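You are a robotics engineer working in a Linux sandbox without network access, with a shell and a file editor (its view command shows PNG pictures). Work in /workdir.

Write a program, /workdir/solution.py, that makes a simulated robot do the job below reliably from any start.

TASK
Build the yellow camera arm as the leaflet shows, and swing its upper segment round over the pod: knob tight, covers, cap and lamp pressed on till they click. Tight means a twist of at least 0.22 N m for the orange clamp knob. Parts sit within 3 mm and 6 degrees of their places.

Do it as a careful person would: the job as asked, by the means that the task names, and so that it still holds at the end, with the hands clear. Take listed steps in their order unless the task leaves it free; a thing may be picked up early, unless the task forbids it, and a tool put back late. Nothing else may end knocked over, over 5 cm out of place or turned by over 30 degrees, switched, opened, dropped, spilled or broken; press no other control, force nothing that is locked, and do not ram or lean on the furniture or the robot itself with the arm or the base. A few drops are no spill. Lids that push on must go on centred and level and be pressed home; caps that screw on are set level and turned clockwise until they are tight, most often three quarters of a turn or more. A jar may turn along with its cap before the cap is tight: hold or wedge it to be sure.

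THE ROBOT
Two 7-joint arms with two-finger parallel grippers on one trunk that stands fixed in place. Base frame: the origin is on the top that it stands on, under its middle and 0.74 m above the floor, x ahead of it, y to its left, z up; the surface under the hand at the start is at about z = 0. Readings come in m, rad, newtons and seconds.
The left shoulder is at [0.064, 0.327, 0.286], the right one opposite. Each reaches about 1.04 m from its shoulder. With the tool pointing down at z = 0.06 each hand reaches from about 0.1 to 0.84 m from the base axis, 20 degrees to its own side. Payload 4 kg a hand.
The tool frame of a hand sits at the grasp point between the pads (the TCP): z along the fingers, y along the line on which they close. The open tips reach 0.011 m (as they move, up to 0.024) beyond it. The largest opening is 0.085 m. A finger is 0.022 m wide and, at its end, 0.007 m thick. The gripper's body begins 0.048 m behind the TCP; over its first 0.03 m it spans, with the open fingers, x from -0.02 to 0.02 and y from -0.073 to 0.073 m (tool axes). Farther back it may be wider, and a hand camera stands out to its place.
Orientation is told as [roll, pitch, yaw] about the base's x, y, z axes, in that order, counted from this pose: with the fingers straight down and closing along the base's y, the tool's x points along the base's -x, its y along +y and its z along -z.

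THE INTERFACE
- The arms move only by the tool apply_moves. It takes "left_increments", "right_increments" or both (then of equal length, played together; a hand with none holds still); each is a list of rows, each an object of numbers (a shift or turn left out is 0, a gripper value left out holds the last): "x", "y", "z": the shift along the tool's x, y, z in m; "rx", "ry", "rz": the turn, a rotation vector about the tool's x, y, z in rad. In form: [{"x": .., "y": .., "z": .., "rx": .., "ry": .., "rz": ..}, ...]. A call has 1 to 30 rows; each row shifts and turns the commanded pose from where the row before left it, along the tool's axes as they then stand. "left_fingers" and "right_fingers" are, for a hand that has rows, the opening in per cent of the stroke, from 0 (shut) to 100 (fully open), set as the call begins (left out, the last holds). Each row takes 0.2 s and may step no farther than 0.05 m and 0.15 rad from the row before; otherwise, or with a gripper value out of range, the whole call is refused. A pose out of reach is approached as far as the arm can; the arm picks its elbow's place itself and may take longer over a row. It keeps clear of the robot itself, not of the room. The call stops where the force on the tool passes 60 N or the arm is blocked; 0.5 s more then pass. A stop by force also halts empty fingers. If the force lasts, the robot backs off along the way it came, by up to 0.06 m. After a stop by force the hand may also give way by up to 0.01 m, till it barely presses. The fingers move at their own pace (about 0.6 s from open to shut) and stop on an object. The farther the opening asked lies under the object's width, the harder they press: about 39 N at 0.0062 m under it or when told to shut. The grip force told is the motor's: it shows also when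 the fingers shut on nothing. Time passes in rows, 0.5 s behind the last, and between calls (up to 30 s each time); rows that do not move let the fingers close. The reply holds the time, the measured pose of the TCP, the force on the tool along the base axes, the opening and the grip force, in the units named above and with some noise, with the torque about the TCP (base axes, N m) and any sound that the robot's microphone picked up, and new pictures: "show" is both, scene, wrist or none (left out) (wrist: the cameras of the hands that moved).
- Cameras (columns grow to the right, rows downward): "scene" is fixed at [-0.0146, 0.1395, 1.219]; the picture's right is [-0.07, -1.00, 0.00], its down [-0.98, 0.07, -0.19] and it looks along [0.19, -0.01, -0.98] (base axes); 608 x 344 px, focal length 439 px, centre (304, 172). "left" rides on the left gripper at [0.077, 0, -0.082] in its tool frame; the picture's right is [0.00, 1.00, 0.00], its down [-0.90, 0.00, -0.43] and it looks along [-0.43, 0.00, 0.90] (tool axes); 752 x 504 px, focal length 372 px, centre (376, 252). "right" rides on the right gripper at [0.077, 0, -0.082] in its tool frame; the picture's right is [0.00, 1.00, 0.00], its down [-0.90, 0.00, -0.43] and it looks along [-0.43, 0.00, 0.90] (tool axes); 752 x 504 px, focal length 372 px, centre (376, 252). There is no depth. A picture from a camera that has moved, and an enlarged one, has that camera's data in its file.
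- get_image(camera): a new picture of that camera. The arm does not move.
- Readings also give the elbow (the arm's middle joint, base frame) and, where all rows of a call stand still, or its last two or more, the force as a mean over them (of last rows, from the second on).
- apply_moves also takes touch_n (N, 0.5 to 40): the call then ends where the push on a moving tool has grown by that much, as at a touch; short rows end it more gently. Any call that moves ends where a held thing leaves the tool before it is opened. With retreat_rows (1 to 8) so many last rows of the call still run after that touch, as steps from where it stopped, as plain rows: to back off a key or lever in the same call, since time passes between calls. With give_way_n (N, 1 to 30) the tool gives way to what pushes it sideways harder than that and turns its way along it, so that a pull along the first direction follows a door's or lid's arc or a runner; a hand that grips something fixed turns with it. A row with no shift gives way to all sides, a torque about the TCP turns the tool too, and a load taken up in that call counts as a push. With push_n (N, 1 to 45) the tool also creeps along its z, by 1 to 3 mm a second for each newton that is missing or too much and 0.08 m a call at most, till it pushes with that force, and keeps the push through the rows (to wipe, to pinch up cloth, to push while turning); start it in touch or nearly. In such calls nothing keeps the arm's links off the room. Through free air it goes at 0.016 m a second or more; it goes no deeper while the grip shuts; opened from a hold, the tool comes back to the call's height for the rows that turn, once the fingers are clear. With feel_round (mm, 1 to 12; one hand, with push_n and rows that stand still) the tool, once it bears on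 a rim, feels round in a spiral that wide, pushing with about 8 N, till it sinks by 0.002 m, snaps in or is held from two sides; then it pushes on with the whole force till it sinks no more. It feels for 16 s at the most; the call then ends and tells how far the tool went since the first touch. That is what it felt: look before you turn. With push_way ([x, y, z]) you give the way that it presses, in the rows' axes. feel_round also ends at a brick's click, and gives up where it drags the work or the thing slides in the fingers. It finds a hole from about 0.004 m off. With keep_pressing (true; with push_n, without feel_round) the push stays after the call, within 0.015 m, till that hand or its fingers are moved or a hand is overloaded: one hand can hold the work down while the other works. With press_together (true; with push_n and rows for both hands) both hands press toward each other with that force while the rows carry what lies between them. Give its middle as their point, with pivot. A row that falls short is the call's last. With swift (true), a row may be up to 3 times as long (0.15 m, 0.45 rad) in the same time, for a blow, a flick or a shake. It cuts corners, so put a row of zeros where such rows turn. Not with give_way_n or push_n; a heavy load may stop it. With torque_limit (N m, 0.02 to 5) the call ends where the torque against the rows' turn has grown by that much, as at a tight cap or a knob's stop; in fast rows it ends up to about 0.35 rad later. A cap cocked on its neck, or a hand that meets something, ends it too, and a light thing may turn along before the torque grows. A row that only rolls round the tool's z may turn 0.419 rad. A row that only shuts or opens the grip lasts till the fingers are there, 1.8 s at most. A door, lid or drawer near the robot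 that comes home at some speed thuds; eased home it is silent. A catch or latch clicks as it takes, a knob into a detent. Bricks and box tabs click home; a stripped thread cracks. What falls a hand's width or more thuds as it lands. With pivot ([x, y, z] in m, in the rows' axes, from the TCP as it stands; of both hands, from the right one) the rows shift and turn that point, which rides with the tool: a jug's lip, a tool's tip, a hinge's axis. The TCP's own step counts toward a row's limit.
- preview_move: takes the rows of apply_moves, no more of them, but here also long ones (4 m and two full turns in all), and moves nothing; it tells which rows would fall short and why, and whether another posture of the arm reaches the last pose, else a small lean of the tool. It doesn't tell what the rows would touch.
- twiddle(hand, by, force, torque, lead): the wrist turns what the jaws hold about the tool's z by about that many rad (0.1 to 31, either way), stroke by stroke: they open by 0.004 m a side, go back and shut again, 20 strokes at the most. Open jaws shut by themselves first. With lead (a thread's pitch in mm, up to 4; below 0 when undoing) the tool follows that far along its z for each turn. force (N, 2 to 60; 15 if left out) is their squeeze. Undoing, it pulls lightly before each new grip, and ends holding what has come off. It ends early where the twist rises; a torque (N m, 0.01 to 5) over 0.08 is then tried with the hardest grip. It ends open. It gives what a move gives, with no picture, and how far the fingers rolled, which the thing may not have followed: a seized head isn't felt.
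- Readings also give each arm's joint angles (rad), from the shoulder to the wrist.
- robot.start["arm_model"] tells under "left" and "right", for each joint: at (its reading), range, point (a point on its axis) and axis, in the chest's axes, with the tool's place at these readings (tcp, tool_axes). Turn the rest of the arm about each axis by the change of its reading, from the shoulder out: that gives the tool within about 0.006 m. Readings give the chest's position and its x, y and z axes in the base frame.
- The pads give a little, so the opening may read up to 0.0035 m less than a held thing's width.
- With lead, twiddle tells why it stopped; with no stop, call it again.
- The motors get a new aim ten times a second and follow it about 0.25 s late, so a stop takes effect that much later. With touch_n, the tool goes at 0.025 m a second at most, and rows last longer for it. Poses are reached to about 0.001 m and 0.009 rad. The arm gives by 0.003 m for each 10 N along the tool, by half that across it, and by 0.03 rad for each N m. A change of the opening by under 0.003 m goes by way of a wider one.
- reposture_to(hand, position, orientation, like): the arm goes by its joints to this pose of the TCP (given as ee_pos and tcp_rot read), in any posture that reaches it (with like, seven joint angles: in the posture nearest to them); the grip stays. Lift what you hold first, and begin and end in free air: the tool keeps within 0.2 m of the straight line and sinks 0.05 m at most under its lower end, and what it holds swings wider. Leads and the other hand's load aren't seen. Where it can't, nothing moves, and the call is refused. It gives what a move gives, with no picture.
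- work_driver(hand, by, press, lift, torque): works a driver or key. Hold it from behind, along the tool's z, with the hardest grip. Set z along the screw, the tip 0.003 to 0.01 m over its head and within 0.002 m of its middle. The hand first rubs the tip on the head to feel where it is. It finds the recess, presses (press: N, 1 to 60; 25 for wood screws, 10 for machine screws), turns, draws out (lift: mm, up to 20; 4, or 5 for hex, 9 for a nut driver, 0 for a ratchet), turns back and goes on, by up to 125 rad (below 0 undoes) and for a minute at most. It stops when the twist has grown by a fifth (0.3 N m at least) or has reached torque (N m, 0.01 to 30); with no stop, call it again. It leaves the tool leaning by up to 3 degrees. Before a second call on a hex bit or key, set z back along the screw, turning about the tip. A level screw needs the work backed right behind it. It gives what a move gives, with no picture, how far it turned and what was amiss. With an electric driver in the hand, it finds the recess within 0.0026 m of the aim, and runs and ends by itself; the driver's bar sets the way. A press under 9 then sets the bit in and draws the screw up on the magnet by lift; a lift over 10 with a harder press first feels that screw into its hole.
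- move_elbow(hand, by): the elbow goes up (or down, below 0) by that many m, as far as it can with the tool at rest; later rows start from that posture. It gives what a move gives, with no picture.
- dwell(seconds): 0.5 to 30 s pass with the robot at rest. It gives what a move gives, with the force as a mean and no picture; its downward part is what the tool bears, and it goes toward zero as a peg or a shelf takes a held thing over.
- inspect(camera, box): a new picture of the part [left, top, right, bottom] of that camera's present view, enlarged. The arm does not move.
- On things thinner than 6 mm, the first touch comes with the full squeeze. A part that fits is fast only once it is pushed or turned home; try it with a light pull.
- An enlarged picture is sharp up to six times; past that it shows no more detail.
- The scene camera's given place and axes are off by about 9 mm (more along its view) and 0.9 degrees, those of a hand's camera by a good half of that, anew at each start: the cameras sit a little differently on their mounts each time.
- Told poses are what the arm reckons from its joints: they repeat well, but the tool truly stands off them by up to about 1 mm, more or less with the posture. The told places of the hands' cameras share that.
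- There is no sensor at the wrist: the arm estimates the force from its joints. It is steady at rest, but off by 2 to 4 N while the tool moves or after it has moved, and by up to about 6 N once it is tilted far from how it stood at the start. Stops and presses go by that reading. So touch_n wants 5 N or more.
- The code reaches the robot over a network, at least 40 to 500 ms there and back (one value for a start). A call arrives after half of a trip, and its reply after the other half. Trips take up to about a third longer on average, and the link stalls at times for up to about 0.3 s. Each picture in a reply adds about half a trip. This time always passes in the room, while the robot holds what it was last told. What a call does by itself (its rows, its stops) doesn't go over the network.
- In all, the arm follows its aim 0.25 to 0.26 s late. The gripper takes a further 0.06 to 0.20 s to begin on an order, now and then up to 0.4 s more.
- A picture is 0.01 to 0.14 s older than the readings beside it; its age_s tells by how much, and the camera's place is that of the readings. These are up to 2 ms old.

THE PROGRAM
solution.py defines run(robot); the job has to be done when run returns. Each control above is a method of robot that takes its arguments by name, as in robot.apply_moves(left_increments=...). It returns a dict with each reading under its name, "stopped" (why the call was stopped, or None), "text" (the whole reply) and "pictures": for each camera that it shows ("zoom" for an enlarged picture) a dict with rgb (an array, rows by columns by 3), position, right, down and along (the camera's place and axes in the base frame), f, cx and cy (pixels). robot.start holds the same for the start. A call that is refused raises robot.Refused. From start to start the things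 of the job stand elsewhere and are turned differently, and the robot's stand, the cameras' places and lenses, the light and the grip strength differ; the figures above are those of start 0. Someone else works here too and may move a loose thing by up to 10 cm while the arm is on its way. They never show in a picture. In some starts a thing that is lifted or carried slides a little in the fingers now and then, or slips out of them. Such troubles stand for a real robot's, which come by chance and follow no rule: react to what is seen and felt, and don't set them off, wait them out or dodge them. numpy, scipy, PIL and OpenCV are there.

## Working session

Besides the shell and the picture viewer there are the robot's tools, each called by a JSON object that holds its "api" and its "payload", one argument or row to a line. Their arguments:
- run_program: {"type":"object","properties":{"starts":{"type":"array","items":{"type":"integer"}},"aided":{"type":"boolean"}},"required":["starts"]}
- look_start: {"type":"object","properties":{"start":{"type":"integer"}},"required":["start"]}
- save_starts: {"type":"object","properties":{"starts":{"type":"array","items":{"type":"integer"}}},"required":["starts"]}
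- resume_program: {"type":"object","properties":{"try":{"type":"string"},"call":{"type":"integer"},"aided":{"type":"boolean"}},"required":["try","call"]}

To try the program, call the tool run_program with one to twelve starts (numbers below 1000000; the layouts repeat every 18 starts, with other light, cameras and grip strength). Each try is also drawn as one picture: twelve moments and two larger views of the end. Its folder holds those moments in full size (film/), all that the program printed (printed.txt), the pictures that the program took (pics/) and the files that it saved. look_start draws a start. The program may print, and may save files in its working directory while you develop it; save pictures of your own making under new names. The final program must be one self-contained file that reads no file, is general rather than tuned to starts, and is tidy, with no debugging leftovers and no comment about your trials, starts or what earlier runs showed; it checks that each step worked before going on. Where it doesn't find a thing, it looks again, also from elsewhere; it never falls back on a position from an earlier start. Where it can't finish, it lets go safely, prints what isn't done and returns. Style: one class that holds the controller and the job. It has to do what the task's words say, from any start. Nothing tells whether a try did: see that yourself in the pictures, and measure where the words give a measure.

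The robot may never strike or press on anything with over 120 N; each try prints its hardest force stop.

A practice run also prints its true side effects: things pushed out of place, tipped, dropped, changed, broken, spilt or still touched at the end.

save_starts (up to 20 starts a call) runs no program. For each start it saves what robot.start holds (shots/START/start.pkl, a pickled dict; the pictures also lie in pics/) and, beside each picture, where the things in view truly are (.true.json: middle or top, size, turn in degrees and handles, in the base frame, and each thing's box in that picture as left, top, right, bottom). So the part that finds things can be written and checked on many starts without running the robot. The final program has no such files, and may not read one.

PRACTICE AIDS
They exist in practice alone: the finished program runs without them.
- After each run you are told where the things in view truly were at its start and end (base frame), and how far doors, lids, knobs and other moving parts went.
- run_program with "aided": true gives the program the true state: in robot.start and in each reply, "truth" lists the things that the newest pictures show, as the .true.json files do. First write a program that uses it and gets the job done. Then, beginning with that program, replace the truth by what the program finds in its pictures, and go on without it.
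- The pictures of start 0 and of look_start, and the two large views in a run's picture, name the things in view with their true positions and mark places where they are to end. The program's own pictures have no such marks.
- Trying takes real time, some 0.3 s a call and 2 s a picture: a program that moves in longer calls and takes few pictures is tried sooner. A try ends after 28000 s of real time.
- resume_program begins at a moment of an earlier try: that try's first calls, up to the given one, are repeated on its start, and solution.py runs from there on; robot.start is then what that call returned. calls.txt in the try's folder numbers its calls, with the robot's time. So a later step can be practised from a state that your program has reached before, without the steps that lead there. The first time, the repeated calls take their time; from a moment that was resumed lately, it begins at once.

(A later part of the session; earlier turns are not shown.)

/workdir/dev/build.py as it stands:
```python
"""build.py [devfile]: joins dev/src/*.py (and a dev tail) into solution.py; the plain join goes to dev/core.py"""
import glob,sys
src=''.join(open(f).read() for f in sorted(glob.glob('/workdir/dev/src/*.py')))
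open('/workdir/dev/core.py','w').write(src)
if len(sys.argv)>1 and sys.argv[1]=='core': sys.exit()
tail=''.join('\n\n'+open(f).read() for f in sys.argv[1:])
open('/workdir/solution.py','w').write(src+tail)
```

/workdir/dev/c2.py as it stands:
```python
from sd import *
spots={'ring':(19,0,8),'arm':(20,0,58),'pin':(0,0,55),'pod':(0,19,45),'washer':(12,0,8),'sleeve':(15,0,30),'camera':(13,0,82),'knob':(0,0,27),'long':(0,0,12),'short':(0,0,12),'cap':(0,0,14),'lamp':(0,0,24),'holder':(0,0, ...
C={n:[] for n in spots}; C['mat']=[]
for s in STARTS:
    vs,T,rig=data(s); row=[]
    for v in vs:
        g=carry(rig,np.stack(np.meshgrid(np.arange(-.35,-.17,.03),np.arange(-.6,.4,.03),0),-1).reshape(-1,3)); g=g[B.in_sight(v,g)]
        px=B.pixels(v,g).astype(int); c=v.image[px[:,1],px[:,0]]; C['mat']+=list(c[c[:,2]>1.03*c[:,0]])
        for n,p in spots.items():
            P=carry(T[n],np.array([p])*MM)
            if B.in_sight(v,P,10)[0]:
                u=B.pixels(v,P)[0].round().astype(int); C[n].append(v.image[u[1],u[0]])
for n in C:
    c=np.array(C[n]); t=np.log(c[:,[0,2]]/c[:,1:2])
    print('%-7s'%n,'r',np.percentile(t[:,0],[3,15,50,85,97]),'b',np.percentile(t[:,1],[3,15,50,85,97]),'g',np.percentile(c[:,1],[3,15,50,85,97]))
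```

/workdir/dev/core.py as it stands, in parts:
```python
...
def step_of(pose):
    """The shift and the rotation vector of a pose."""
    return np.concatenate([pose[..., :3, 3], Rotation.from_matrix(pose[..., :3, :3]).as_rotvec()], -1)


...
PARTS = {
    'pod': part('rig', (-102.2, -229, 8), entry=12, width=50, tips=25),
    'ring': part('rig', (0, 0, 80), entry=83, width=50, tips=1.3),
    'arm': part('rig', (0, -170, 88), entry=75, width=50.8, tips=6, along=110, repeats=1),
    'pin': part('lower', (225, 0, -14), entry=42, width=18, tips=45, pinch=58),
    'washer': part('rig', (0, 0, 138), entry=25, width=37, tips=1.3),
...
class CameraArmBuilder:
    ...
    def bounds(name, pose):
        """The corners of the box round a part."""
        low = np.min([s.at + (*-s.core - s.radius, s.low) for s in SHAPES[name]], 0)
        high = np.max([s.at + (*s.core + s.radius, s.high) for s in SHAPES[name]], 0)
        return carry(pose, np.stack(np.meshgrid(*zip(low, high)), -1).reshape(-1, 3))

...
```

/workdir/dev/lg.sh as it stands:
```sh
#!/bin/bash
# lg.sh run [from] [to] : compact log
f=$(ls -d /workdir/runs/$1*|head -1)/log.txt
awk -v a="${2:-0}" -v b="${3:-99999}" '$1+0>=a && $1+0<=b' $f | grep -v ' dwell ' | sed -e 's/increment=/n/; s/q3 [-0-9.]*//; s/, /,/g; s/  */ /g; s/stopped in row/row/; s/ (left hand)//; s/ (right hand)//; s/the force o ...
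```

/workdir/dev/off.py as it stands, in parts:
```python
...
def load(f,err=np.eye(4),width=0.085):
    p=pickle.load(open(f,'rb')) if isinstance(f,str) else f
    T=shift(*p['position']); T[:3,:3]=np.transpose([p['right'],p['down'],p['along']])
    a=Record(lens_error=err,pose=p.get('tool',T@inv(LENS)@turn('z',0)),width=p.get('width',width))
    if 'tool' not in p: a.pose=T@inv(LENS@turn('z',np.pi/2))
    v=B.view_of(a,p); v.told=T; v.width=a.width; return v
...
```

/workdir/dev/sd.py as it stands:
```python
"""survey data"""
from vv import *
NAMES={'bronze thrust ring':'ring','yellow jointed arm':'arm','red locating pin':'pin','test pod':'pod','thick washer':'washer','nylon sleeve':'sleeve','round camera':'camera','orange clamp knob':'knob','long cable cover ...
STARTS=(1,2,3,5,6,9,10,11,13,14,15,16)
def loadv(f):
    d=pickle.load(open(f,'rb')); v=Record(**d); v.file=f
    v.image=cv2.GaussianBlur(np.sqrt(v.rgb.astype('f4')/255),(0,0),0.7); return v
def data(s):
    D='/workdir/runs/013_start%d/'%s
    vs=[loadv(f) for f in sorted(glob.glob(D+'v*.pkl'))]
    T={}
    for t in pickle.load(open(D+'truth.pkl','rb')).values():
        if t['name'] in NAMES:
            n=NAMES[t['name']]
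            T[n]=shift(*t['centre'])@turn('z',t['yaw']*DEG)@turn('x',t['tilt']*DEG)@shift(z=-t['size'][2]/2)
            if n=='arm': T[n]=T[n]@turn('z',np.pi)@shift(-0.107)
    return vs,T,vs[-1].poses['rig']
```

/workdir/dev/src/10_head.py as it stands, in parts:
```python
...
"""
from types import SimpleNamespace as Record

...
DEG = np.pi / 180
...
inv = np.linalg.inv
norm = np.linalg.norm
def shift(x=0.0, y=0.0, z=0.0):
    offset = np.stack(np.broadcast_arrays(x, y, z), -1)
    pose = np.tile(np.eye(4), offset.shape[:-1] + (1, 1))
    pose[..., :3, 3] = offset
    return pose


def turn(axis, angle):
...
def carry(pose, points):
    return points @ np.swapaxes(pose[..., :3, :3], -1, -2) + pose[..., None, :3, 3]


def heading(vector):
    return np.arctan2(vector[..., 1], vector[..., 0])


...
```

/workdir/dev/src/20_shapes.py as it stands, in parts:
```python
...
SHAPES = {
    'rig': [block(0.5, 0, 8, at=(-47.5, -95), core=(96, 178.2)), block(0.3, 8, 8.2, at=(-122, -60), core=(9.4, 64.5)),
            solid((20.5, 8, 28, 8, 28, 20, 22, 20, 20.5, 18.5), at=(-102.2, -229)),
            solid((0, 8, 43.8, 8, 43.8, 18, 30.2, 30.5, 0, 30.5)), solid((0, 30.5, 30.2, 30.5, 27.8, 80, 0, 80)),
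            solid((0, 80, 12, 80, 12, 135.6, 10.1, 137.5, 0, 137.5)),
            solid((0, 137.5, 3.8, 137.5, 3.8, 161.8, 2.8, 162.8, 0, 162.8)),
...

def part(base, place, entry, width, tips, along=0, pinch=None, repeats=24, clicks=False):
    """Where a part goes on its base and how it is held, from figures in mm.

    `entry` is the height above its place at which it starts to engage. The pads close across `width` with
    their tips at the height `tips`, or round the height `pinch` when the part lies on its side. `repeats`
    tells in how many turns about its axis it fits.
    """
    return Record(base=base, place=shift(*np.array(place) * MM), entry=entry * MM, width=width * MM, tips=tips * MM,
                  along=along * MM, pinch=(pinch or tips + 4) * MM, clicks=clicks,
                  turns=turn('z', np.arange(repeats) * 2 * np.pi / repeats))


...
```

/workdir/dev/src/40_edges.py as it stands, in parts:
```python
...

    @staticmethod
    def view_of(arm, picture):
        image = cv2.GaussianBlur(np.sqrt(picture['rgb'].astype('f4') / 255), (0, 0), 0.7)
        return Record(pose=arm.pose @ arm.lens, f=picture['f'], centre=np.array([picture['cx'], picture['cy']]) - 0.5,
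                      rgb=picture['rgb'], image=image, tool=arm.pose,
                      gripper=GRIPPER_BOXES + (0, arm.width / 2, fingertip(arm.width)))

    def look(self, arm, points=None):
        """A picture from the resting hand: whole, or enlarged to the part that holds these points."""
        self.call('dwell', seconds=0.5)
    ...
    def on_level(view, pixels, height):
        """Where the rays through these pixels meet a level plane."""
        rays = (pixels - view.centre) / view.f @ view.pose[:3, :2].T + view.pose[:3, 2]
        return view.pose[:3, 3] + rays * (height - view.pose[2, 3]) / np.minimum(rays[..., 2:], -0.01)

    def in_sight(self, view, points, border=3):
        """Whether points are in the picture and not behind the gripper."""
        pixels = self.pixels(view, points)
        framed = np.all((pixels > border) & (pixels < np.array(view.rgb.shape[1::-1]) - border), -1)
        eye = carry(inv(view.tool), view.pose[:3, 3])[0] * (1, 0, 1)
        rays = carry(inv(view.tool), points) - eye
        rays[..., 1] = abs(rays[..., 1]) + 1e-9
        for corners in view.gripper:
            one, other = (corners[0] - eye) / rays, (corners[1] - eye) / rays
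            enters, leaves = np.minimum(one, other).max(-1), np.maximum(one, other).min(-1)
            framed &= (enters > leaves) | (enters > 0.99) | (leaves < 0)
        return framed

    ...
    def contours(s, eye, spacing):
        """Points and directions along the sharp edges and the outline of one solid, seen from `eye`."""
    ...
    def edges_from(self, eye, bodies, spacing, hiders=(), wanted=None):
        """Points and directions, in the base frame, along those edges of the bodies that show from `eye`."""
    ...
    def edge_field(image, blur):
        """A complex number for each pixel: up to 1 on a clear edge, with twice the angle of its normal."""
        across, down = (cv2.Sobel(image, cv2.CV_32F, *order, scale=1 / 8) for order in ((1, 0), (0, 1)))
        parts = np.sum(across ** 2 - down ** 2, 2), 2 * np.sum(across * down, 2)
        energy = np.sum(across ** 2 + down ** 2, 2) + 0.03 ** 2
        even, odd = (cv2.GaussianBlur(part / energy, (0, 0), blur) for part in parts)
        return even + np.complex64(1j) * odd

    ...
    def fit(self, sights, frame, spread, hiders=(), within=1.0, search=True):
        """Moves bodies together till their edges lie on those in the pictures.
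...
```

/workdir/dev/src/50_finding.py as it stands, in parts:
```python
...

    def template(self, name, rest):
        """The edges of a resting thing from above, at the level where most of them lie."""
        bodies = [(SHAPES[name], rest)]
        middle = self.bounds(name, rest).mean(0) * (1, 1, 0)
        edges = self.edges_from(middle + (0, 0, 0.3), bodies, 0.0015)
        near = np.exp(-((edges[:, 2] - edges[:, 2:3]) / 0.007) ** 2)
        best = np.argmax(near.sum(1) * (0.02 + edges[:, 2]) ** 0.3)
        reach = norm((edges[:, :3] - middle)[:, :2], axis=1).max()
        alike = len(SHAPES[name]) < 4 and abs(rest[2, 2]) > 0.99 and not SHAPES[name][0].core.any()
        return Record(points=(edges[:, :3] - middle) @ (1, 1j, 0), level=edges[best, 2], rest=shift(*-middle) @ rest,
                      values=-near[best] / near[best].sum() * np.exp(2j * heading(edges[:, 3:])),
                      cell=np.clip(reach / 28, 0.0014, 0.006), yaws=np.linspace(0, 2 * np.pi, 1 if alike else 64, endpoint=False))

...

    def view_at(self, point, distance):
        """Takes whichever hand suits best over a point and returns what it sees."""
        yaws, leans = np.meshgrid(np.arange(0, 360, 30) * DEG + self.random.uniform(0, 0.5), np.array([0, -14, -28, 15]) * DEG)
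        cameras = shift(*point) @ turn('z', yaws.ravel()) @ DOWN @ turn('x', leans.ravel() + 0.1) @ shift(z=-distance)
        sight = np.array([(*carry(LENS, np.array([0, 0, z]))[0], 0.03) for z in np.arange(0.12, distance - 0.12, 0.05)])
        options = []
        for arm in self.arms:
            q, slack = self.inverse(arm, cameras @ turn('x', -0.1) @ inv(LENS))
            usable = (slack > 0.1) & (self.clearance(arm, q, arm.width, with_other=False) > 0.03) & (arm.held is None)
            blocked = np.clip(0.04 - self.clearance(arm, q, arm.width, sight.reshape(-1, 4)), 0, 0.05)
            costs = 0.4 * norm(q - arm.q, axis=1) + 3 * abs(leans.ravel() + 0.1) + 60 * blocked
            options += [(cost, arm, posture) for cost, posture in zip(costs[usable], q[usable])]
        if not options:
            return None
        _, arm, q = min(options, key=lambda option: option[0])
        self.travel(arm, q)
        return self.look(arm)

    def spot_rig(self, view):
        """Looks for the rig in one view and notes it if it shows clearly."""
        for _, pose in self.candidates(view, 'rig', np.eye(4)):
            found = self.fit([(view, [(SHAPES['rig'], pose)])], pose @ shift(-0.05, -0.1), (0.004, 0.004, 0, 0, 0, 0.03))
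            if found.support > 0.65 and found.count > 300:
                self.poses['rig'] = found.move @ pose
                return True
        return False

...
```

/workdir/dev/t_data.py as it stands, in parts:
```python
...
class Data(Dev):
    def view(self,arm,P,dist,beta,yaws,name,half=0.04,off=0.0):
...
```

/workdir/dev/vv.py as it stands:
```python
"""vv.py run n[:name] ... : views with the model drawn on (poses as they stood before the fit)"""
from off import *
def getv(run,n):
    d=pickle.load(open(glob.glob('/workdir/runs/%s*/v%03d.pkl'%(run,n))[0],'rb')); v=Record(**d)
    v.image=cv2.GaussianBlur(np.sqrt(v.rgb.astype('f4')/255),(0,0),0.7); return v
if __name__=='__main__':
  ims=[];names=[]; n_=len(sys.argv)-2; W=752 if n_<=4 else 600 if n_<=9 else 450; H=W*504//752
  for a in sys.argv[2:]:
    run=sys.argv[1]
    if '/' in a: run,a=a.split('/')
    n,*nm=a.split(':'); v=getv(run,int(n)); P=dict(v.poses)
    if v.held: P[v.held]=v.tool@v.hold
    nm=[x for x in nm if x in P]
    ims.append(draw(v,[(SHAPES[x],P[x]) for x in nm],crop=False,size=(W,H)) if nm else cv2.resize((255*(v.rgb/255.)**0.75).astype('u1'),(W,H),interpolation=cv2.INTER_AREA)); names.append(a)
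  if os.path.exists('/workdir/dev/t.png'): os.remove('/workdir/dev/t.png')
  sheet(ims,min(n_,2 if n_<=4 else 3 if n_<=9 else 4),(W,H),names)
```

View /workdir/dev/t.png

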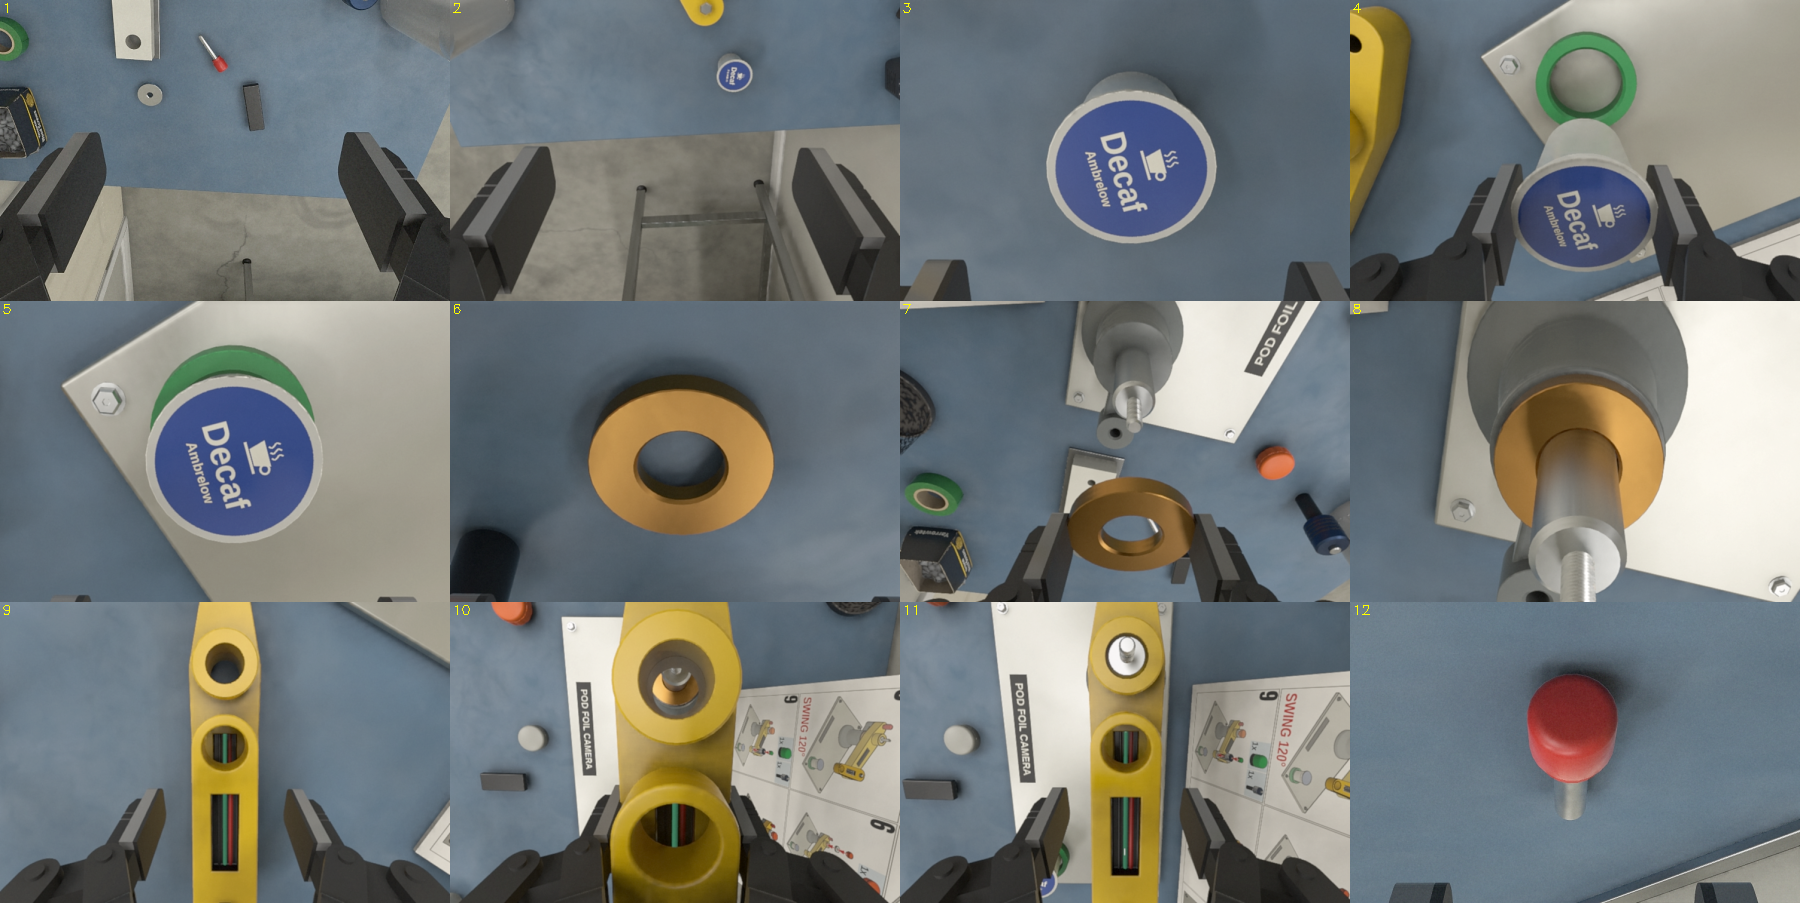

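```bash
cd /workdir/dev; cat >> c2.py <<'E'
print()
for n in C:
    c=np.array(C[n],'f4')*np.array([0.985,1,1.04],'f4'); h=cv2.cvtColor(c[None],cv2.COLOR_RGB2HSV)[0]; h[:,0]=(h[:,0]+60)%360-60
    print('%-7s'%n,*[np.percentile(h[:,i],[3,15,50,85,97]) for i in range(3)])
E
python3 c2.py | tail -14
```

```text
ring    [36.44 36.64 37.48 38.49 40.79] [0.38 0.41 0.43 0.46 0.51] [0.59 0.65 0.78 0.88 0.93]
arm     [45.93 46.66 49.05 50.01 50.89] [0.33 0.38 0.45 0.6  0.64] [0.8  0.83 0.86 0.9  0.94]
pin     [ -1.48  -0.15   1.79 207.24 209.56] [0.13 0.21 0.4  0.51 0.53] [0.55 0.6  0.74 0.8  0.88]
pod     [223.84 224.37 226.19 227.22 230.44] [0.12 0.29 0.38 0.39 0.41] [0.61 0.63 0.66 0.72 0.82]
washer  [ 48.12  66.32 211.73 225.84 233.67] [0.01 0.01 0.04 0.05 0.09] [0.62 0.65 0.92 1.03 1.04]
sleeve  [ 39.96  48.23  79.67 174.15 188.2 ] [0.01 0.01 0.02 0.02 0.05] [0.76 0.79 0.84 0.86 0.95]
camera  [206.11 210.62 215.37 217.27 218.56] [0.04 0.28 0.31 0.35 0.38] [0.38 0.41 0.53 0.66 0.74]
knob    [17.49 17.82 20.23 22.85 24.65] [0.39 0.44 0.5  0.57 0.61] [0.83 0.84 0.87 0.89 0.95]
long    [  6.65  43.29 210.16 233.54 256.06] [0.01 0.01 0.03 0.06 0.08] [0.33 0.35 0.49 0.57 0.62]
short   [-32.13  24.48 181.65 226.91 244.65] [0.01 0.01 0.02 0.05 0.05] [0.33 0.34 0.42 0.52 0.59]
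cap     [ 46.18  55.51  88.56 160.37 190.9 ] [0.01 0.01 0.02 0.03 0.04] [0.64 0.7  0.73 0.78 0.81]
lamp    [138.23 139.91 141.77 145.08 167.93] [0.08 0.2  0.45 0.48 0.5 ] [0.67 0.72 0.75 0.83 0.94]
holder  [ 34.09  39.16  59.44  92.38 185.81] [0.01 0.01 0.02 0.04 0.05] [0.77 0.79 0.82 0.87 0.91]
mat     [206.19 208.   210.   212.16 216.1 ] [0.13 0.16 0.18 0.2  0.24] [0.47 0.59 0.65 0.7  0.75]
```

```bash
cd /workdir/dev; python3 - <<'E'
import re
p='src/20_shapes.py'; s=open(p).read()
s=s.replace('''

def part(base''','''# Ranges of hue, saturation and value.
COLOURS = {name: np.reshape(ranges, (3, 2)).T for names, ranges in (
    ('mat', (195, 225, 0.095, 0.27, 0.2, 1)), ('rig holder washer sleeve', (-60, 300, 0, 0.09, 0.55, 2)),
    ('cap', (-60, 300, 0, 0.09, 0.5, 0.92)), ('short long', (-60, 300, 0, 0.09, 0.15, 0.68)),
    ('ring', (30, 43, 0.25, 1, 0.3, 2)), ('arm', (43, 58, 0.22, 1, 0.3, 2)), ('pin', (-15, 10, 0.2, 1, 0.3, 2)),
    ('knob', (11, 29, 0.25, 1, 0.3, 2)), ('lamp', (125, 165, 0.18, 1, 0.3, 2)),
    ('pod', (220, 240, 0.25, 1, 0.3, 2)), ('camera', (205, 222, 0.255, 0.6, 0.2, 0.8))) for name in names.split()}
WHITE_BALANCE = np.array([0.99, 1, 1.03], 'f4')
# The angles from upright at which things may rest on the bench.
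LEANS = {'pin': (84,), 'camera': (0, 90)}


def part(base''')
open(p,'w').write(s)
p='src/40_edges.py'; s=open(p).read()
s=s.replace('''    @staticmethod
    def pixels(view''','''    @staticmethod
    def painted(view, name):
        """Which pixels have the colour of a thing."""
        tints = cv2.cvtColor(view.image * WHITE_BALANCE, cv2.COLOR_RGB2HSV)
        tints[..., 0] -= 360 * (tints[..., 0] > 300)
        return cv2.inRange(tints, *COLOURS[name]).astype('f4') / 255

    @staticmethod
    def pixels(view''')
open(p,'w').write(s)
p='src/50_finding.py'; s=open(p).read()
a=s.index('    def template'); b=s.index('    def view_at')
s=s[:a]+'''    @functools.cache
    def template(self, name, lean):
        """The edges of a resting thing from above, at the level where most of them lie."""
        shape, rest = SHAPES[name], turn('y', lean * DEG)
        lowest = min((s.profile @ (-abs(rest[2, 0]), rest[2, 2])).min() for s in shape if not s.hollow)
        rest = shift(*-self.bounds(name, rest).mean(0)[:2], -lowest) @ rest
        edges = self.edges_from(np.array([0, 0, 0.3]), [(shape, rest)], 0.0015)
        near = np.exp(-((edges[:, 2] - edges[:, 2:3]) / 0.007) ** 2)
        best = np.argmax(near.sum(1) * (0.02 + edges[:, 2]) ** 0.3)
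        reach = norm(edges[:, :2], axis=1).max()
        turned = lean % 180 or shape[0].core.any()
        yaws = np.arange(0, 180 if name in ('short', 'long') else 360, 7.5 if turned else 360) * DEG
        return Record(points=edges[:, :2] @ (1, 1j), values=-near[best] / near[best].sum() * np.exp(2j * heading(edges[:, 3:])),
                      level=edges[best, 2], rest=rest, reach=reach, cell=np.clip(reach / 20, 0.0017, 0.007), yaws=yaws)

    def candidates(self, view, name, lean=0, count=3):
        """The poses in which the edges and the colour of a resting thing suit a view best."""
        template, colour = self.template(name, lean), self.painted(view, name)
        cell, eye = template.cell, view.pose[:3, 3]
        spots = self.on_level(view, np.argwhere(colour[::3, ::3])[:, ::-1] * 3, template.level)
        spots = spots[(norm(spots - eye, axis=1) < 1.7 * eye[2]) & self.in_sight(view, spots), :2]
        if len(spots) < 4:
            return []
        low = spots.min(0) - 2 * template.reach
        size = [next_fast_len(int(span / cell)) for span in spots.max(0) + 2 * template.reach - low]
        points = np.dstack(np.broadcast_arrays(*np.meshgrid(*(a + cell * np.arange(n) for a, n in zip(low, size))), template.level))
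        pixels, shown = self.pixels(view, points).astype('f4'), self.in_sight(view, points, 6)
        sharp = cv2.GaussianBlur(view.image, (0, 0), max(0.3, 0.4 * cell * view.f / (eye[2] - template.level)))
        flat, colour, mat = (cv2.remap(image, pixels, None, cv2.INTER_LINEAR) for image in (sharp, colour, self.painted(view, 'mat')))
        span = int(2 * template.reach / cell)
        weight = np.minimum(cv2.blur(colour * shown, (span, span)) / 0.04, 1) * (1 + cv2.blur(mat, (2 * span, 2 * span)))
        field = fft2(self.edge_field(flat, 0.8) * shown)
        scores = []
        for yaw in template.yaws:
            spots, mask = template.points * np.exp(1j * yaw) / cell, np.zeros(size[::-1], 'c8')
            np.add.at(mask, (np.round(spots.imag).astype(int) % size[1], np.round(spots.real).astype(int) % size[0]),
                      template.values * np.exp(2j * yaw))
            scores.append(ifft2(field * fft2(mask).conj()).real * weight)
        scores, found = np.array(scores), []
        while len(found) < count and scores.max() > 0.25:
            k, v, u = np.unravel_index(scores.argmax(), scores.shape)
            found.append(shift(*points[v, u, :2]) @ turn('z', template.yaws[k]) @ template.rest)
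            scores[np.cos(template.yaws - template.yaws[k]) > -0.5, max(v - span // 3, 0):v + span // 3, max(u - span // 3, 0):u + span // 3] = 0
        return found

    def outline(self, view, name, pose):
        """The pixels that a thing covers, and the share of its edges that is in sight."""
        eye = carry(inv(pose), view.pose[:3, 3])[0]
        points = carry(pose, np.vstack([self.contours(s, eye, 0.004)[:, :3] for s in SHAPES[name] if not s.hollow]))
        mask = np.zeros(view.rgb.shape[:2], np.uint8)
        cv2.fillConvexPoly(mask, cv2.convexHull(np.round(self.pixels(view, points)).astype(np.int32)), 1)
        return mask, self.in_sight(view, points).mean()

    def sighting(self, view, name, pose):
        """Fits a thing that rests near this pose, and scores it by its edges, its colour and the mat round it."""
        lying, turned = abs(pose[2, 2]) < 0.7, SHAPES[name][0].core.any()
        frame = shift(*self.bounds(name, pose).mean(0)) @ turn('z', heading(pose[:, 2 if lying else 0]))
        spread = 0.002 + 0.002 * (name in ('rig', 'arm'))
        found = self.fit([(view, [(SHAPES[name], pose)])], frame, (spread, spread, 0.002 * lying, 0, 0, 0.04 * (lying or turned)))
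        pose = found.move @ pose
        mask, shown = self.outline(view, name, pose)
        around = cv2.dilate(mask, np.ones((9, 9), np.uint8)) - mask
        colour, mat = cv2.mean(self.painted(view, name), mask)[0], cv2.mean(self.painted(view, 'mat'), around)[0]
        score = found.support * min(1, colour / 0.2) * (0.7 + 0.3 * mat) * shown
        return Record(name=name, pose=pose, score=score, support=found.support, count=found.count, colour=colour, mat=mat, shown=shown)

'''+s[b:]
s=s.replace('''for _, pose in self.candidates(view, 'rig', np.eye(4)):''','''for pose in self.candidates(view, 'rig'):''')
open(p,'w').write(s)
p='src/10_head.py'; s=open(p).read()
s=s.replace("from types import","import functools\nfrom types import")
open(p,'w').write(s)
p='src/40_edges.py'; s=open(p).read()
s=s.replace("rays = carry(inv(view.tool), points) - eye","rays = carry(inv(view.tool), points) - eye")
open(p,'w').write(s)
E
python3 build.py core
cat > c3.py <<'E'
from sd import *
import sys
out={}
for s in map(int,sys.argv[1:]):
    vs,T,rig=data(s); t0=time.time(); R=[]
    for iv,v in enumerate(vs):
        for n in T:
            for lean in LEANS.get(n,(0,)):
                for p in B.candidates(v,n,lean):
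                    r=B.sighting(v,n,p); r.view=iv
                    r.err=norm((B.bounds(n,r.pose).mean(0)-B.bounds(n,T[n]).mean(0))[:2]); r.lean=lean
                    r.true=r.err<0.012 and abs(r.pose[2,2]-T[n][2,2])<0.5 and (n not in('arm',) or r.pose[:,0]@T[n][:,0]>0.9)
                    r.on=[m for m in T if norm((B.bounds(n,r.pose).mean(0)-B.bounds(m,T[m]).mean(0))[:2])<0.03]
                    R.append(r)
    print(s,'%.0fs'%(time.time()-t0),' '.join('%s %d/%d'%(n[:4],100*max([r.score for r in R if r.name==n and r.true],default=0),100*max([r.score for r in R if r.name==n and not r.true],default=0)) for n in T),flush=True)
    pickle.dump(R,open('/tmp/sight%d.pkl'%s,'wb'))
E
(python3 c3.py 1 2 3 5 6 9 & python3 c3.py 10 11 13 14 15 16; wait)
```

```text
10 15s ring 84/23 arm 69/29 pin 66/37 pod 90/27 wash 75/45 slee 71/44 came 77/48 knob 71/34 long 77/53 shor 76/57 cap 86/65 lamp 78/28 hold 79/31
1 16s ring 90/25 arm 77/34 pin 80/50 pod 96/28 wash 94/57 slee 86/43 came 95/44 knob 82/35 long 94/65 shor 93/82 cap 86/74 hold 90/41 lamp 88/32
11 17s ring 84/23 arm 71/31 pin 67/39 pod 93/28 wash 86/60 slee 70/40 came 87/40 knob 70/16 long 90/55 shor 86/77 cap 89/62 lamp 73/26 hold 87/37
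2 17s ring 88/21 arm 70/36 pin 65/59 pod 98/22 wash 93/53 slee 70/44 came 76/46 knob 74/38 long 97/69 shor 97/82 cap 74/78 lamp 90/33 hold 82/41
13 16s ring 89/22 arm 78/36 pin 72/47 pod 94/53 wash 97/54 slee 71/44 came 84/37 knob 79/24 long 94/67 shor 92/82 cap 86/50 lamp 89/30 hold 94/34
3 17s ring 92/22 arm 80/38 pin 78/53 pod 93/19 wash 96/53 slee 76/41 came 87/43 knob 80/24 long 93/58 shor 92/79 cap 85/59 lamp 84/38 hold 92/46
5 17s ring 83/28 arm 79/30 pin 75/22 pod 93/23 wash 91/57 slee 78/51 came 87/48 knob 81/29 long 81/57 shor 94/70 lamp 80/31 hold 84/28 cap 82/54
14 23s ring 94/32 arm 84/38 pin 78/52 pod 93/17 wash 97/53 slee 75/52 came 95/47 knob 87/27 long 93/68 shor 95/80 cap 96/65 lamp 84/32 hold 95/50
6 15s ring 83/27 arm 73/36 pin 63/39 pod 94/34 wash 83/48 slee 70/45 came 81/40 knob 69/22 long 88/67 shor 93/75 cap 90/78 lamp 82/22 hold 84/39
15 17s ring 89/26 arm 78/38 pin 75/48 pod 95/13 wash 94/54 slee 81/40 came 77/38 knob 86/19 long 95/66 shor 92/83 lamp 83/35 hold 88/45 cap 73/62
9 17s ring 90/31 arm 79/37 pod 95/28 slee 76/49 came 83/39 knob 81/34 long 94/63 shor 93/84 cap 83/64 lamp 83/28 pin 78/48 wash 85/65 hold 86/42
16 16s ring 89/21 arm 74/31 pod 94/5 wash 97/57 slee 80/43 came 85/38 knob 88/28 long 91/65 shor 92/80 cap 67/73 lamp 81/30 hold 91/43 pin 81/52/workdir/dev/core.py:568: RuntimeWarning: divide by zero encountered in scalar divide
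  cosine = (here - normal[1] * (eye[2] - height) / normal[0]) / norm(away)
/workdir/dev/core.py:568: RuntimeWarning: divide by zero encountered in scalar divide
  cosine = (here - normal[1] * (eye[2] - height) / normal[0]) / norm(away)
```

```bash
cd /workdir/dev; cat > c4.py <<'E'
from sd import *
R=[]
for s in STARTS:
    for r in pickle.load(open('/tmp/sight%d.pkl'%s,'rb')): r.s=s; R.append(r)
for n in list(PARTS)+['holder']:
    t=[r for r in R if r.name==n and r.true and r.shown>0.95]
    f=sorted([r for r in R if r.name==n and not r.true],key=lambda r:-r.score)
    print('%-6s'%n,len(t),'sup',np.percentile([r.support for r in t],[5,50]),'col',np.percentile([r.colour for r in t],[5,50]),'mat',np.percentile([r.mat for r in t],[5,50]),'err',np.percentile([r.err*1000 for r in t],[50,95,100]))
    print('        ',[(r.s,r.view,r.on,int(r.score*100),int(r.colour*100),int(r.mat*100)) for r in f[:3]],'| else',[(r.s,r.view,int(r.score*100),int(r.colour*100),int(r.mat*100)) for r in f if not r.on][:3])
E
python3 c4.py
```

```text
pod    31 sup [0.82 0.93] col [0.14 0.4 ] mat [0.78 0.95] err [ 1.15  2.48 11.93]
         [(13, 6, [], 53, 20, 48), (6, 2, ['pod'], 34, 27, 64), (13, 2, ['pod'], 33, 31, 65)] | else [(13, 6, 53, 20, 48), (9, 6, 28, 14, 53), (11, 1, 26, 17, 57)]
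ring   21 sup [0.84 0.92] col [0.68 0.73] mat [0.68 0.83] err [1.8  3.14 3.9 ]
         [(14, 0, ['ring'], 32, 49, 63), (9, 5, [], 31, 17, 15), (5, 0, ['ring'], 28, 45, 61)] | else [(9, 5, 31, 17, 15), (9, 5, 28, 21, 16), (6, 6, 27, 15, 0)]
arm    18 sup [0.75 0.82] col [0.76 0.84] mat [0.71 0.81] err [1.32 2.48 3.34]
         [(14, 1, [], 38, 54, 84), (3, 2, [], 38, 61, 57), (15, 2, [], 38, 53, 76)] | else [(14, 1, 38, 54, 84), (3, 2, 38, 61, 57), (15, 2, 38, 53, 76)]
pin    58 sup [0.34 0.61] col [0.1  0.36] mat [0.43 0.77] err [ 2.42  7.85 10.34]
         [(2, 6, [], 59, 20, 0), (3, 6, [], 53, 22, 0), (16, 2, [], 52, 17, 0)] | else [(2, 6, 59, 20, 0), (3, 6, 53, 22, 0), (16, 2, 52, 17, 0)]
washer 33 sup [0.45 0.89] col [0.71 0.88] mat [0.63 0.93] err [ 2.01  5.44 10.02]
         [(9, 4, [], 65, 64, 67), (11, 6, ['pod'], 60, 30, 31), (16, 2, ['pod'], 57, 20, 39)] | else [(9, 4, 65, 64, 67), (1, 4, 57, 62, 68), (5, 5, 57, 67, 54)]
knob   59 sup [0.21 0.7 ] col [0.66 0.83] mat [0.57 0.64] err [ 3.96 11.06 11.34]
         [(2, 6, [], 38, 25, 0), (2, 6, [], 37, 25, 0), (1, 6, [], 35, 25, 0)] | else [(2, 6, 38, 25, 0), (2, 6, 37, 25, 0), (1, 6, 35, 25, 0)]
cap    37 sup [0.6  0.76] col [0.76 0.94] mat [0.79 0.94] err [2.24 5.95 7.49]
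         [(2, 4, ['washer'], 78, 79, 92), (6, 6, ['washer'], 78, 73, 92), (1, 4, ['washer'], 74, 82, 87)] | else [(1, 4, 66, 72, 65), (9, 4, 64, 75, 66), (11, 4, 62, 77, 64)]
short  31 sup [0.78 0.91] col [0.67 0.81] mat [0.97 1.  ] err [1.15 2.68 3.  ]
         [(9, 4, ['long'], 84, 82, 86), (15, 3, ['long'], 83, 78, 87), (13, 4, ['long'], 82, 82, 87)] | else [(2, 4, 67, 37, 30), (16, 4, 67, 32, 35), (1, 4, 65, 40, 32)]
long   30 sup [0.64 0.91] col [0.72 0.81] mat [0.91 1.  ] err [1.63 4.   4.22]
         [(2, 6, ['short'], 69, 52, 100), (14, 2, [], 68, 23, 63), (13, 6, ['short'], 67, 41, 100)] | else [(14, 2, 68, 23, 63), (2, 4, 66, 37, 33), (14, 6, 66, 37, 37)]
sleeve 30 sup [0.65 0.75] col [0.7  0.76] mat [0.73 0.91] err [ 0.79  4.64 10.71]
         [(14, 1, ['washer'], 52, 63, 100), (5, 4, ['washer'], 51, 93, 98), (5, 1, ['washer'], 49, 78, 99)] | else [(6, 5, 39, 62, 0), (13, 5, 37, 64, 0), (1, 4, 34, 74, 0)]
camera 37 sup [0.23 0.82] col [0.38 0.63] mat [0.64 0.84] err [ 1.92 10.97 11.6 ]
         [(10, 5, ['camera'], 48, 45, 90), (5, 0, ['camera'], 48, 42, 98), (14, 0, [], 47, 41, 94)] | else [(14, 0, 47, 41, 94), (14, 2, 45, 40, 98), (3, 3, 43, 41, 64)]
lamp   69 sup [0.28 0.74] col [0.49 0.78] mat [0.68 0.8 ] err [ 2.19 10.18 11.69]
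         [(3, 5, [], 38, 19, 0), (15, 5, [], 35, 19, 0), (2, 5, [], 33, 19, 0)] | else [(3, 5, 38, 19, 0), (15, 5, 35, 19, 0), (2, 5, 33, 19, 0)]
holder 56 sup [0.72 0.81] col [0.74 0.86] mat [0.86 0.96] err [1.39 3.18 3.24]
         [(14, 8, [], 50, 67, 34), (14, 3, [], 46, 68, 32), (3, 6, [], 46, 65, 33)] | else [(14, 8, 50, 67, 34), (14, 3, 46, 68, 32), (3, 6, 46, 65, 33)]
```

```bash
cd /workdir; W=190 dev/lg.sh 012 | grep -E '=====|fit|off|heard|push_n|twidd| T ' | cut -c1-230 | head -150
```

```text
 7.6 fit [4.43,-0.39,-1.95,0.0,0.0,0.0] sup 0.69 n 317
 7.6 fit [0.05,0.02,-0.06,0.0,0.3,0.05] sup 0.70 n 322
 7.6 fit [0.03,0.02,-0.02,0.15,0.15,0.01] sup 0.71 n 322
 12.6 fit [-1.09,-0.94,-1.89,0.0,0.0,0.0] sup 0.62 n 317
 12.6 fit [-0.04,0.09,0.05,0.0,-0.1,0.29] sup 0.70 n 315
 12.6 fit [-0.01,0.04,0.0,0.3,-0.04,0.03] sup 0.71 n 316
 12.6 ===== pod
 17.8 fit [0.11,-0.23,0.0,0.0,0.0,0.0] sup 0.85 n 293
 29.2 fit [-0.7,-0.05,0.0,0.0,-0.31,0.0] sup 0.70 n 483
 29.2 fit [-0.13,-0.02,-0.66,0.36,-0.03,0.0] sup 0.82 n 489
 29.2 fit [-0.23,1.07,0.46,0.0,0.0,-0.29] sup 0.77 n 438
 29.2 fit [-0.05,1.02,0.0,0.0,0.0,-0.01] sup 0.70 n 436
 31.0 off [ 0.37 0.23 0.31 0.12 0.09 -0.11]
 33.1 off [-0.36 0.18 0.8 0.06 -0.03 -0.11]
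 38.1 fit [-0.68,1.05,-0.17,0.0,0.0,0.0] sup 0.83 n 276
 38.1 ===== ring
 53.7 fit [-0.31,-0.87,0.0,0.0,0.0,0.0] sup 0.62 n 370
 63.2 fit [-0.24,1.11,0.0,0.0,0.73,0.0] sup 0.59 n 266
 63.2 fit [-0.26,1.09,0.03,-0.19,0.7,0.06] sup 0.60 n 266
 63.2 fit [-1.46,-3.25,-0.41,0.0,0.0,0.0] sup 0.66 n 198
 63.2 fit [-1.4,-3.4,0.0,0.0,0.0,0.0] sup 0.66 n 198
 65.0 off [-0.61 0.39 0.37 0.27 -0.3 0.13]
 70.7 off [-0.44 0.12 0.32 -0.1 0.22 -0.37]
 75.3 fit [-0.44,-0.13,0.93,0.0,0.0,0.0] sup 0.74 n 260
 75.3 ===== arm
 91.9 fit [-0.09,-0.07,0.0,0.0,0.0,0.21] sup 0.72 n 314
 103.0 fit [-0.15,0.12,0.0,0.0,1.16,-0.01] sup 0.59 n 503
 103.0 fit [-0.17,0.07,-0.66,0.01,0.77,0.1] sup 0.62 n 500
 103.0 fit [0.86,1.8,0.41,0.0,0.0,-0.0] sup 0.78 n 38
 103.0 fit [0.87,1.85,0.0,0.0,0.0,0.0] sup 0.79 n 38
 104.9 off [-0.29 0.03 -0.49 -0.01 0.24 0.04]
 111.4 off [-0.39 0.23 -0.1 -0.11 0.76 -0.01]
 116.8 fit [0.02,-0.24,0.46,0.0,0.0,-0.06] sup 0.68 n 294
 116.8 ===== pin
 125.8 fit [0.22,-2.73,0.0,0.0,0.0,-0.56] sup 0.65 n 139
 144.9 fit [1.12,0.33,0.0,0.0,-1.71,0.0] sup 0.49 n 97
 144.9 fit [0.27,0.37,1.73,-0.2,-3.51,-0.16] sup 0.56 n 97
 144.9 fit [-0.83,0.89,-0.16,0.0,0.0,0.06] sup 0.55 n 115
 144.9 fit [-0.85,0.89,0.0,0.0,0.0,0.08] sup 0.55 n 117
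 146.4 off [ 0.14 0.08 0.21 0.04 -0.45 -0.43]
 150.5 off [-0.7 0.02 1.21 -0.01 0.35 0.29]
 155.6 fit [0.03,-1.47,0.83,0.0,0.0,0.0] sup 0.51 n 108
 155.6 ===== swing
 163.4 fit [0.52,-2.03,0.0,0.0,0.0,0.74] sup 0.65 n 429
 168.5 T [0.16,0.27,0.28]
 170.2 T [0.16,-0.02,0.28]
 171.8 apply l n5 p [363.3,48.2,150.8] w43.3 g23 F [0.9,6.3,-0.6] heard: click
 171.8 T [0.36,-0.46,0.5]
 173.5 T [0.35,0.18,0.55]
 175.2 T [0.47,-0.14,0.59]
 176.9 apply l n5 p [365.6,-52.5,150.4] w43.3 g24 F [0.1,8.0,-0.5] heard: click
 176.9 T [0.31,-0.01,0.55]
 177.8 T [0.11,0.07,0.56]
 178.6 T [0.18,-0.01,0.55]
 179.7 T [0.04,-0.13,0.58]
 183.6 fit [-1.48,-1.39,0.0,0.0,0.0,-0.09] sup 0.80 n 321
 183.6 ===== washer
 193.4 fit [-1.97,-1.65,0.0,0.0,0.0,0.0] sup 0.30 n 254
 204.7 fit [1.95,-0.4,0.0,0.0,-1.03,0.0] sup 0.43 n 229
 204.7 fit [4.45,0.06,-5.29,-0.37,-0.42,-0.0] sup 0.71 n 231
 204.7 fit [-0.54,-0.16,1.69,0.0,0.0,-0.0] sup 0.61 n 196
 204.7 fit [-0.79,-0.63,0.0,0.0,0.0,-0.0] sup 0.58 n 168
 206.4 off [ 0.6 0.14 -0.03 -0.17 -0.11 0.01]
 209.8 off [-0.18 -0.5 -0.14 -0.11 -0.11 0.01]
 214.2 fit [0.85,0.88,5.52,0.0,0.0,0.0] sup 0.49 n 221
 214.2 ===== knob
 223.6 fit [-0.84,1.68,0.0,0.0,0.0,0.0] sup 0.43 n 184
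 235.4 fit [-1.05,-0.09,0.0,0.0,3.81,0.0] sup 0.60 n 162
 235.4 fit [-1.33,-0.1,0.46,0.06,3.07,0.0] sup 0.60 n 162
 235.4 fit [0.63,1.46,-0.56,0.0,0.0,-0.0] sup 0.65 n 50
 235.4 fit [0.55,1.68,0.0,0.0,0.0,-0.0] sup 0.65 n 48
 237.2 off [ 0.13 -0.31 0.9 -0.16 -0.14 0.11]
 239.7 off [-1.23 -0.37 -7.93 0.3 0.03 0.17]
 292.4 twidd r by=12 force=20 torque=0.3 lead=1.25 p [449.3,171.4,183.8] w55.6 g0 F [2.1,1.1,-0.1] fingers rolled: 12.008 | strokes: 5
 356.2 twidd r by=12 force=20 torque=0.3 lead=1.25 p [450.5,171.0,182.0] w56.8 g0 F [2.2,1.6,-0.5] fingers rolled: 12.008 | strokes: 5
 420.5 twidd r by=12 force=20 torque=0.3 lead=1.25 p [449.3,171.3,180.1] w56.8 g0 F [1.8,2.5,-1.3] fingers rolled: 12.008 | strokes: 6
 424.9 fit [2.32,-1.02,4.65,0.0,0.0,0.0] sup 0.55 n 195
 424.9 ===== cap
 429.7 fit [-0.18,-0.1,0.0,0.0,0.0,0.0] sup 0.50 n 209
 440.0 fit [-0.68,0.81,0.0,0.0,4.1,0.0] sup 0.56 n 174
 440.0 fit [-1.21,0.69,1.2,-0.06,1.73,-0.01] sup 0.62 n 169
 440.0 fit [-1.46,-1.28,-2.85,0.0,0.0,-0.03] sup 0.70 n 247
 440.0 fit [-1.05,-1.03,0.0,0.0,0.0,0.05] sup 0.37 n 276
 441.7 off [-0.01 0.03 0.33 0.06 -0.48 -0.03]
 443.4 off [ 0.88 0.23 -0.23 -0.22 0.09 0.09]
 451.5 apply r n5 push_n=20 feel_roun=3  p [449.8,-0.1,172.2] w35.6 g38 F [1.3,1.2,-0.5] STOP the right tool went since the first touch: [-0.0024,-0.0007,-0.0012] | heard: snap | row 5: it s
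 451.5 off [-1.51 -0.09 1.23 0.29 0.78 0.09]
 456.6 fit [-0.98,-0.03,-0.34,0.0,0.0,0.0] sup 0.57 n 212
 456.6 ===== short
 461.6 fit [1.29,-1.48,0.0,0.0,0.0,-0.17] sup 0.46 n 215
 471.4 fit [-2.66,0.57,0.0,0.0,2.53,-0.06] sup 0.59 n 187
 471.4 fit [-3.57,0.8,1.69,-0.25,1.2,-1.36] sup 0.77 n 168
 471.4 fit [-2.01,0.52,-2.29,0.0,0.0,-0.31] sup 0.69 n 244
 471.4 fit [-1.62,0.76,0.0,0.0,0.0,-0.03] sup 0.55 n 244
 473.2 off [-0.21 0.3 0.29 -0.07 0.07 -0.26]
 474.9 off [ 0.14 0.51 0.27 -0.16 0.18 0.19]
 484.9 apply r n5 push_n=20 feel_roun=3  p [401.1,-30.8,172.0] w26.0 g37 F [1.6,1.5,1.2] STOP the right tool went since the first touch: [0.0014,-0.0017,-0.0013] | heard: snap | row 5: it sa
 484.9 off [0.31 2.66 1.67 0.71 2.37 1.04]
 489.4 fit [3.21,-1.09,-4.35,0.0,0.0,-0.84] sup 0.96 n 172
 489.4 ===== long
 494.3 fit [-0.18,-2.01,0.0,0.0,0.0,-0.15] sup 0.60 n 252
 508.7 fit [-0.04,-0.91,0.0,0.0,1.75,0.08] sup 0.73 n 201
 508.7 fit [-0.93,-0.5,2.75,0.13,-0.01,0.23] sup 0.86 n 193
 508.7 fit [0.71,-0.08,-3.48,0.0,0.0,-0.05] sup 0.64 n 278
 508.7 fit [1.23,-2.59,0.0,0.0,0.0,0.31] sup 0.72 n 268
 510.7 off [ 0.72 -0.16 0.5 -0.29 0.09 0.08]
 512.9 off [-0.69 -0.27 -1.06 0.08 0.15 -0.03]
 519.5 apply l n5 push_n=20 feel_roun=3  p [452.0,86.7,141.9] w26.0 g38 F [-2.0,1.9,1.0] STOP the left tool went since the first touch: [0.0009,-0.0006,-0.0013] | heard: snap | row 5: it san
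 519.5 off [-0.94 0.53 0.9 0.09 0.83 -0.58]
 524.1 fit [0.88,-0.95,-3.3,0.0,0.0,0.46] sup 0.98 n 190
 524.1 ===== sleeve
 532.9 fit [-0.35,-0.04,0.0,0.0,0.0,0.0] sup 0.60 n 390
 541.9 fit [-0.79,-0.2,0.0,0.0,1.05,0.0] sup 0.66 n 312
 541.9 fit [-1.65,-0.29,1.58,-0.19,-0.36,0.06] sup 0.81 n 306
 541.9 fit [3.82,-2.65,-2.83,0.0,0.0,0.13] sup 0.44 n 232
 541.9 fit [1.43,-2.61,0.0,0.0,0.0,0.08] sup 0.31 n 238
 543.8 off [-0.26 -0.12 0.3 -0.07 -0.1 -0.24]
 545.7 off [ -5.94 -0.11 -18.46 -0.02 -0.04 -0.24]
 551.9 apply l n5 push_n=20 feel_roun=3  p [355.7,-61.4,171.2] w38.4 g35 F [-1.1,0.8,2.5] STOP the left tool went since the first touch: [0.005,-0.0003,-0.0223] | row 5: it sank and bears ag
 551.9 off [ 2.09 5.17 2.51 0.25 -0.21 -0.52]
 556.4 fit [4.59,-1.57,-4.52,0.0,0.0,0.0] sup 0.81 n 300
 556.4 ===== camera
 568.0 fit [-0.28,-1.43,0.0,0.0,0.0,0.0] sup 0.67 n 380
 578.4 fit [-0.88,1.13,0.0,0.0,-0.65,0.0] sup 0.77 n 277
 578.4 fit [-1.06,1.2,0.19,0.09,-0.58,-0.07] sup 0.81 n 273
 578.4 fit [3.5,-0.91,-3.1,0.0,0.0,-0.0] sup 0.23 n 134
 578.4 fit [4.01,-0.96,0.0,0.0,0.0,0.0] sup 0.31 n 153
 580.3 off [-0.42 0.54 -0.18 0.08 -0.25 0.04]
 584.8 off [ 0.6 0.14 2.69 0.14 -0.36 -0.06]
 589.5 fit [0.45,-0.58,-2.85,0.0,0.0,0.0] sup 0.81 n 288
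 589.5 ===== lamp
 598.0 fit [-0.56,0.47,0.0,0.0,0.0,0.0] sup 0.80 n 176
 611.4 fit [-0.28,0.42,0.0,0.0,0.25,0.0] sup 0.87 n 123
 611.4 fit [-0.85,0.46,0.95,0.2,0.66,-0.0] sup 0.94 n 120
 611.4 fit [-0.31,0.17,-3.76,0.0,0.0,-0.0] sup 0.85 n 355
 611.4 fit [0.24,0.61,0.0,0.0,0.0,0.0] sup 0.57 n 386
 613.1 off [ 0.35 -0.51 -0.3 -0.34 -0.27 -0.1 ]
 614.9 off [-0.68 0.06 2.1 0.06 0.02 0.42]
 632.2 apply l n5 push_n=20 feel_roun=3  p [355.1,-63.5,219.1] w23.9 g38 F [-2.6,0.7,8.2] the left tool went since the first touch: [0.0026,0.0,-0.0003]
 632.2 off [ 1.4 1.64 2.8 -0.01 0.08 1.51]
 638.0 fit [0.6,-0.27,-2.01,0.0,0.0,0.0] sup 0.91 n 136
```

```bash
cd /workdir/dev; cat > c5.py <<'E'
from sd import *
for s in STARTS:
    vs,T,rig=data(s); o=[]
    for v in vs:
        r=B.sighting(v,'rig',rig)
        if r.shown>0.6 and r.support>0.6: o.append(list(np.round(step_of(inv(rig)@r.pose)[[0,1,5]]*(1000,1000,1/DEG),1).tolist())+[round(float(r.shown),1)])
    print(s,round(heading(rig[:,0])/DEG,2),o)
E
python3 c5.py
```

```text
1 -0.03 [[0.4, 4.2, 0.1, 0.9], [-0.0, 0.0, -0.0, 1.0], [-0.5, 4.7, 0.0, 1.0]]
2 0.03 [[0.5, -1.6, -0.0, 0.8], [-0.0, 0.0, 0.0, 1.0], [-0.1, -1.4, -0.1, 1.0]]
3 -0.06 [[0.4, -0.2, -0.0, 0.7], [-0.0, -0.0, -0.0, 1.0]]
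5 0.04 [[0.0, 0.1, -0.0, 0.9], [-3.1, 1.6, -0.1, 0.9]]
6 -0.17 [[0.5, -1.0, 0.1, 0.8], [-0.0, -0.0, 0.0, 0.8], [-1.5, 1.9, 0.4, 0.7]]
9 45.05 [[-0.1, -0.1, -0.0, 1.0], [0.0, 0.0, 0.0, 0.6]]
10 -0.04 [[3.3, -0.7, 0.0, 0.9], [-0.0, 0.0, 0.0, 1.0], [1.9, -1.0, 0.1, 1.0]]
11 -0.09 [[1.0, 2.2, 0.2, 0.9], [0.0, 0.0, 0.0, 1.0], [-1.5, 1.6, 0.3, 1.0]]
13 45.15 [[-0.6, -0.3, -0.1, 0.8]]
14 0.05 [[0.0, -0.0, 0.0, 1.0], [-0.2, 1.6, 0.1, 0.9]]
15 -0.03 [[1.6, 0.4, -0.1, 0.9], [-0.0, -0.0, -0.0, 1.0], [1.1, 0.1, 0.0, 0.8]]
16 0.19 [[-1.7, -2.5, -0.1, 0.9]]
```

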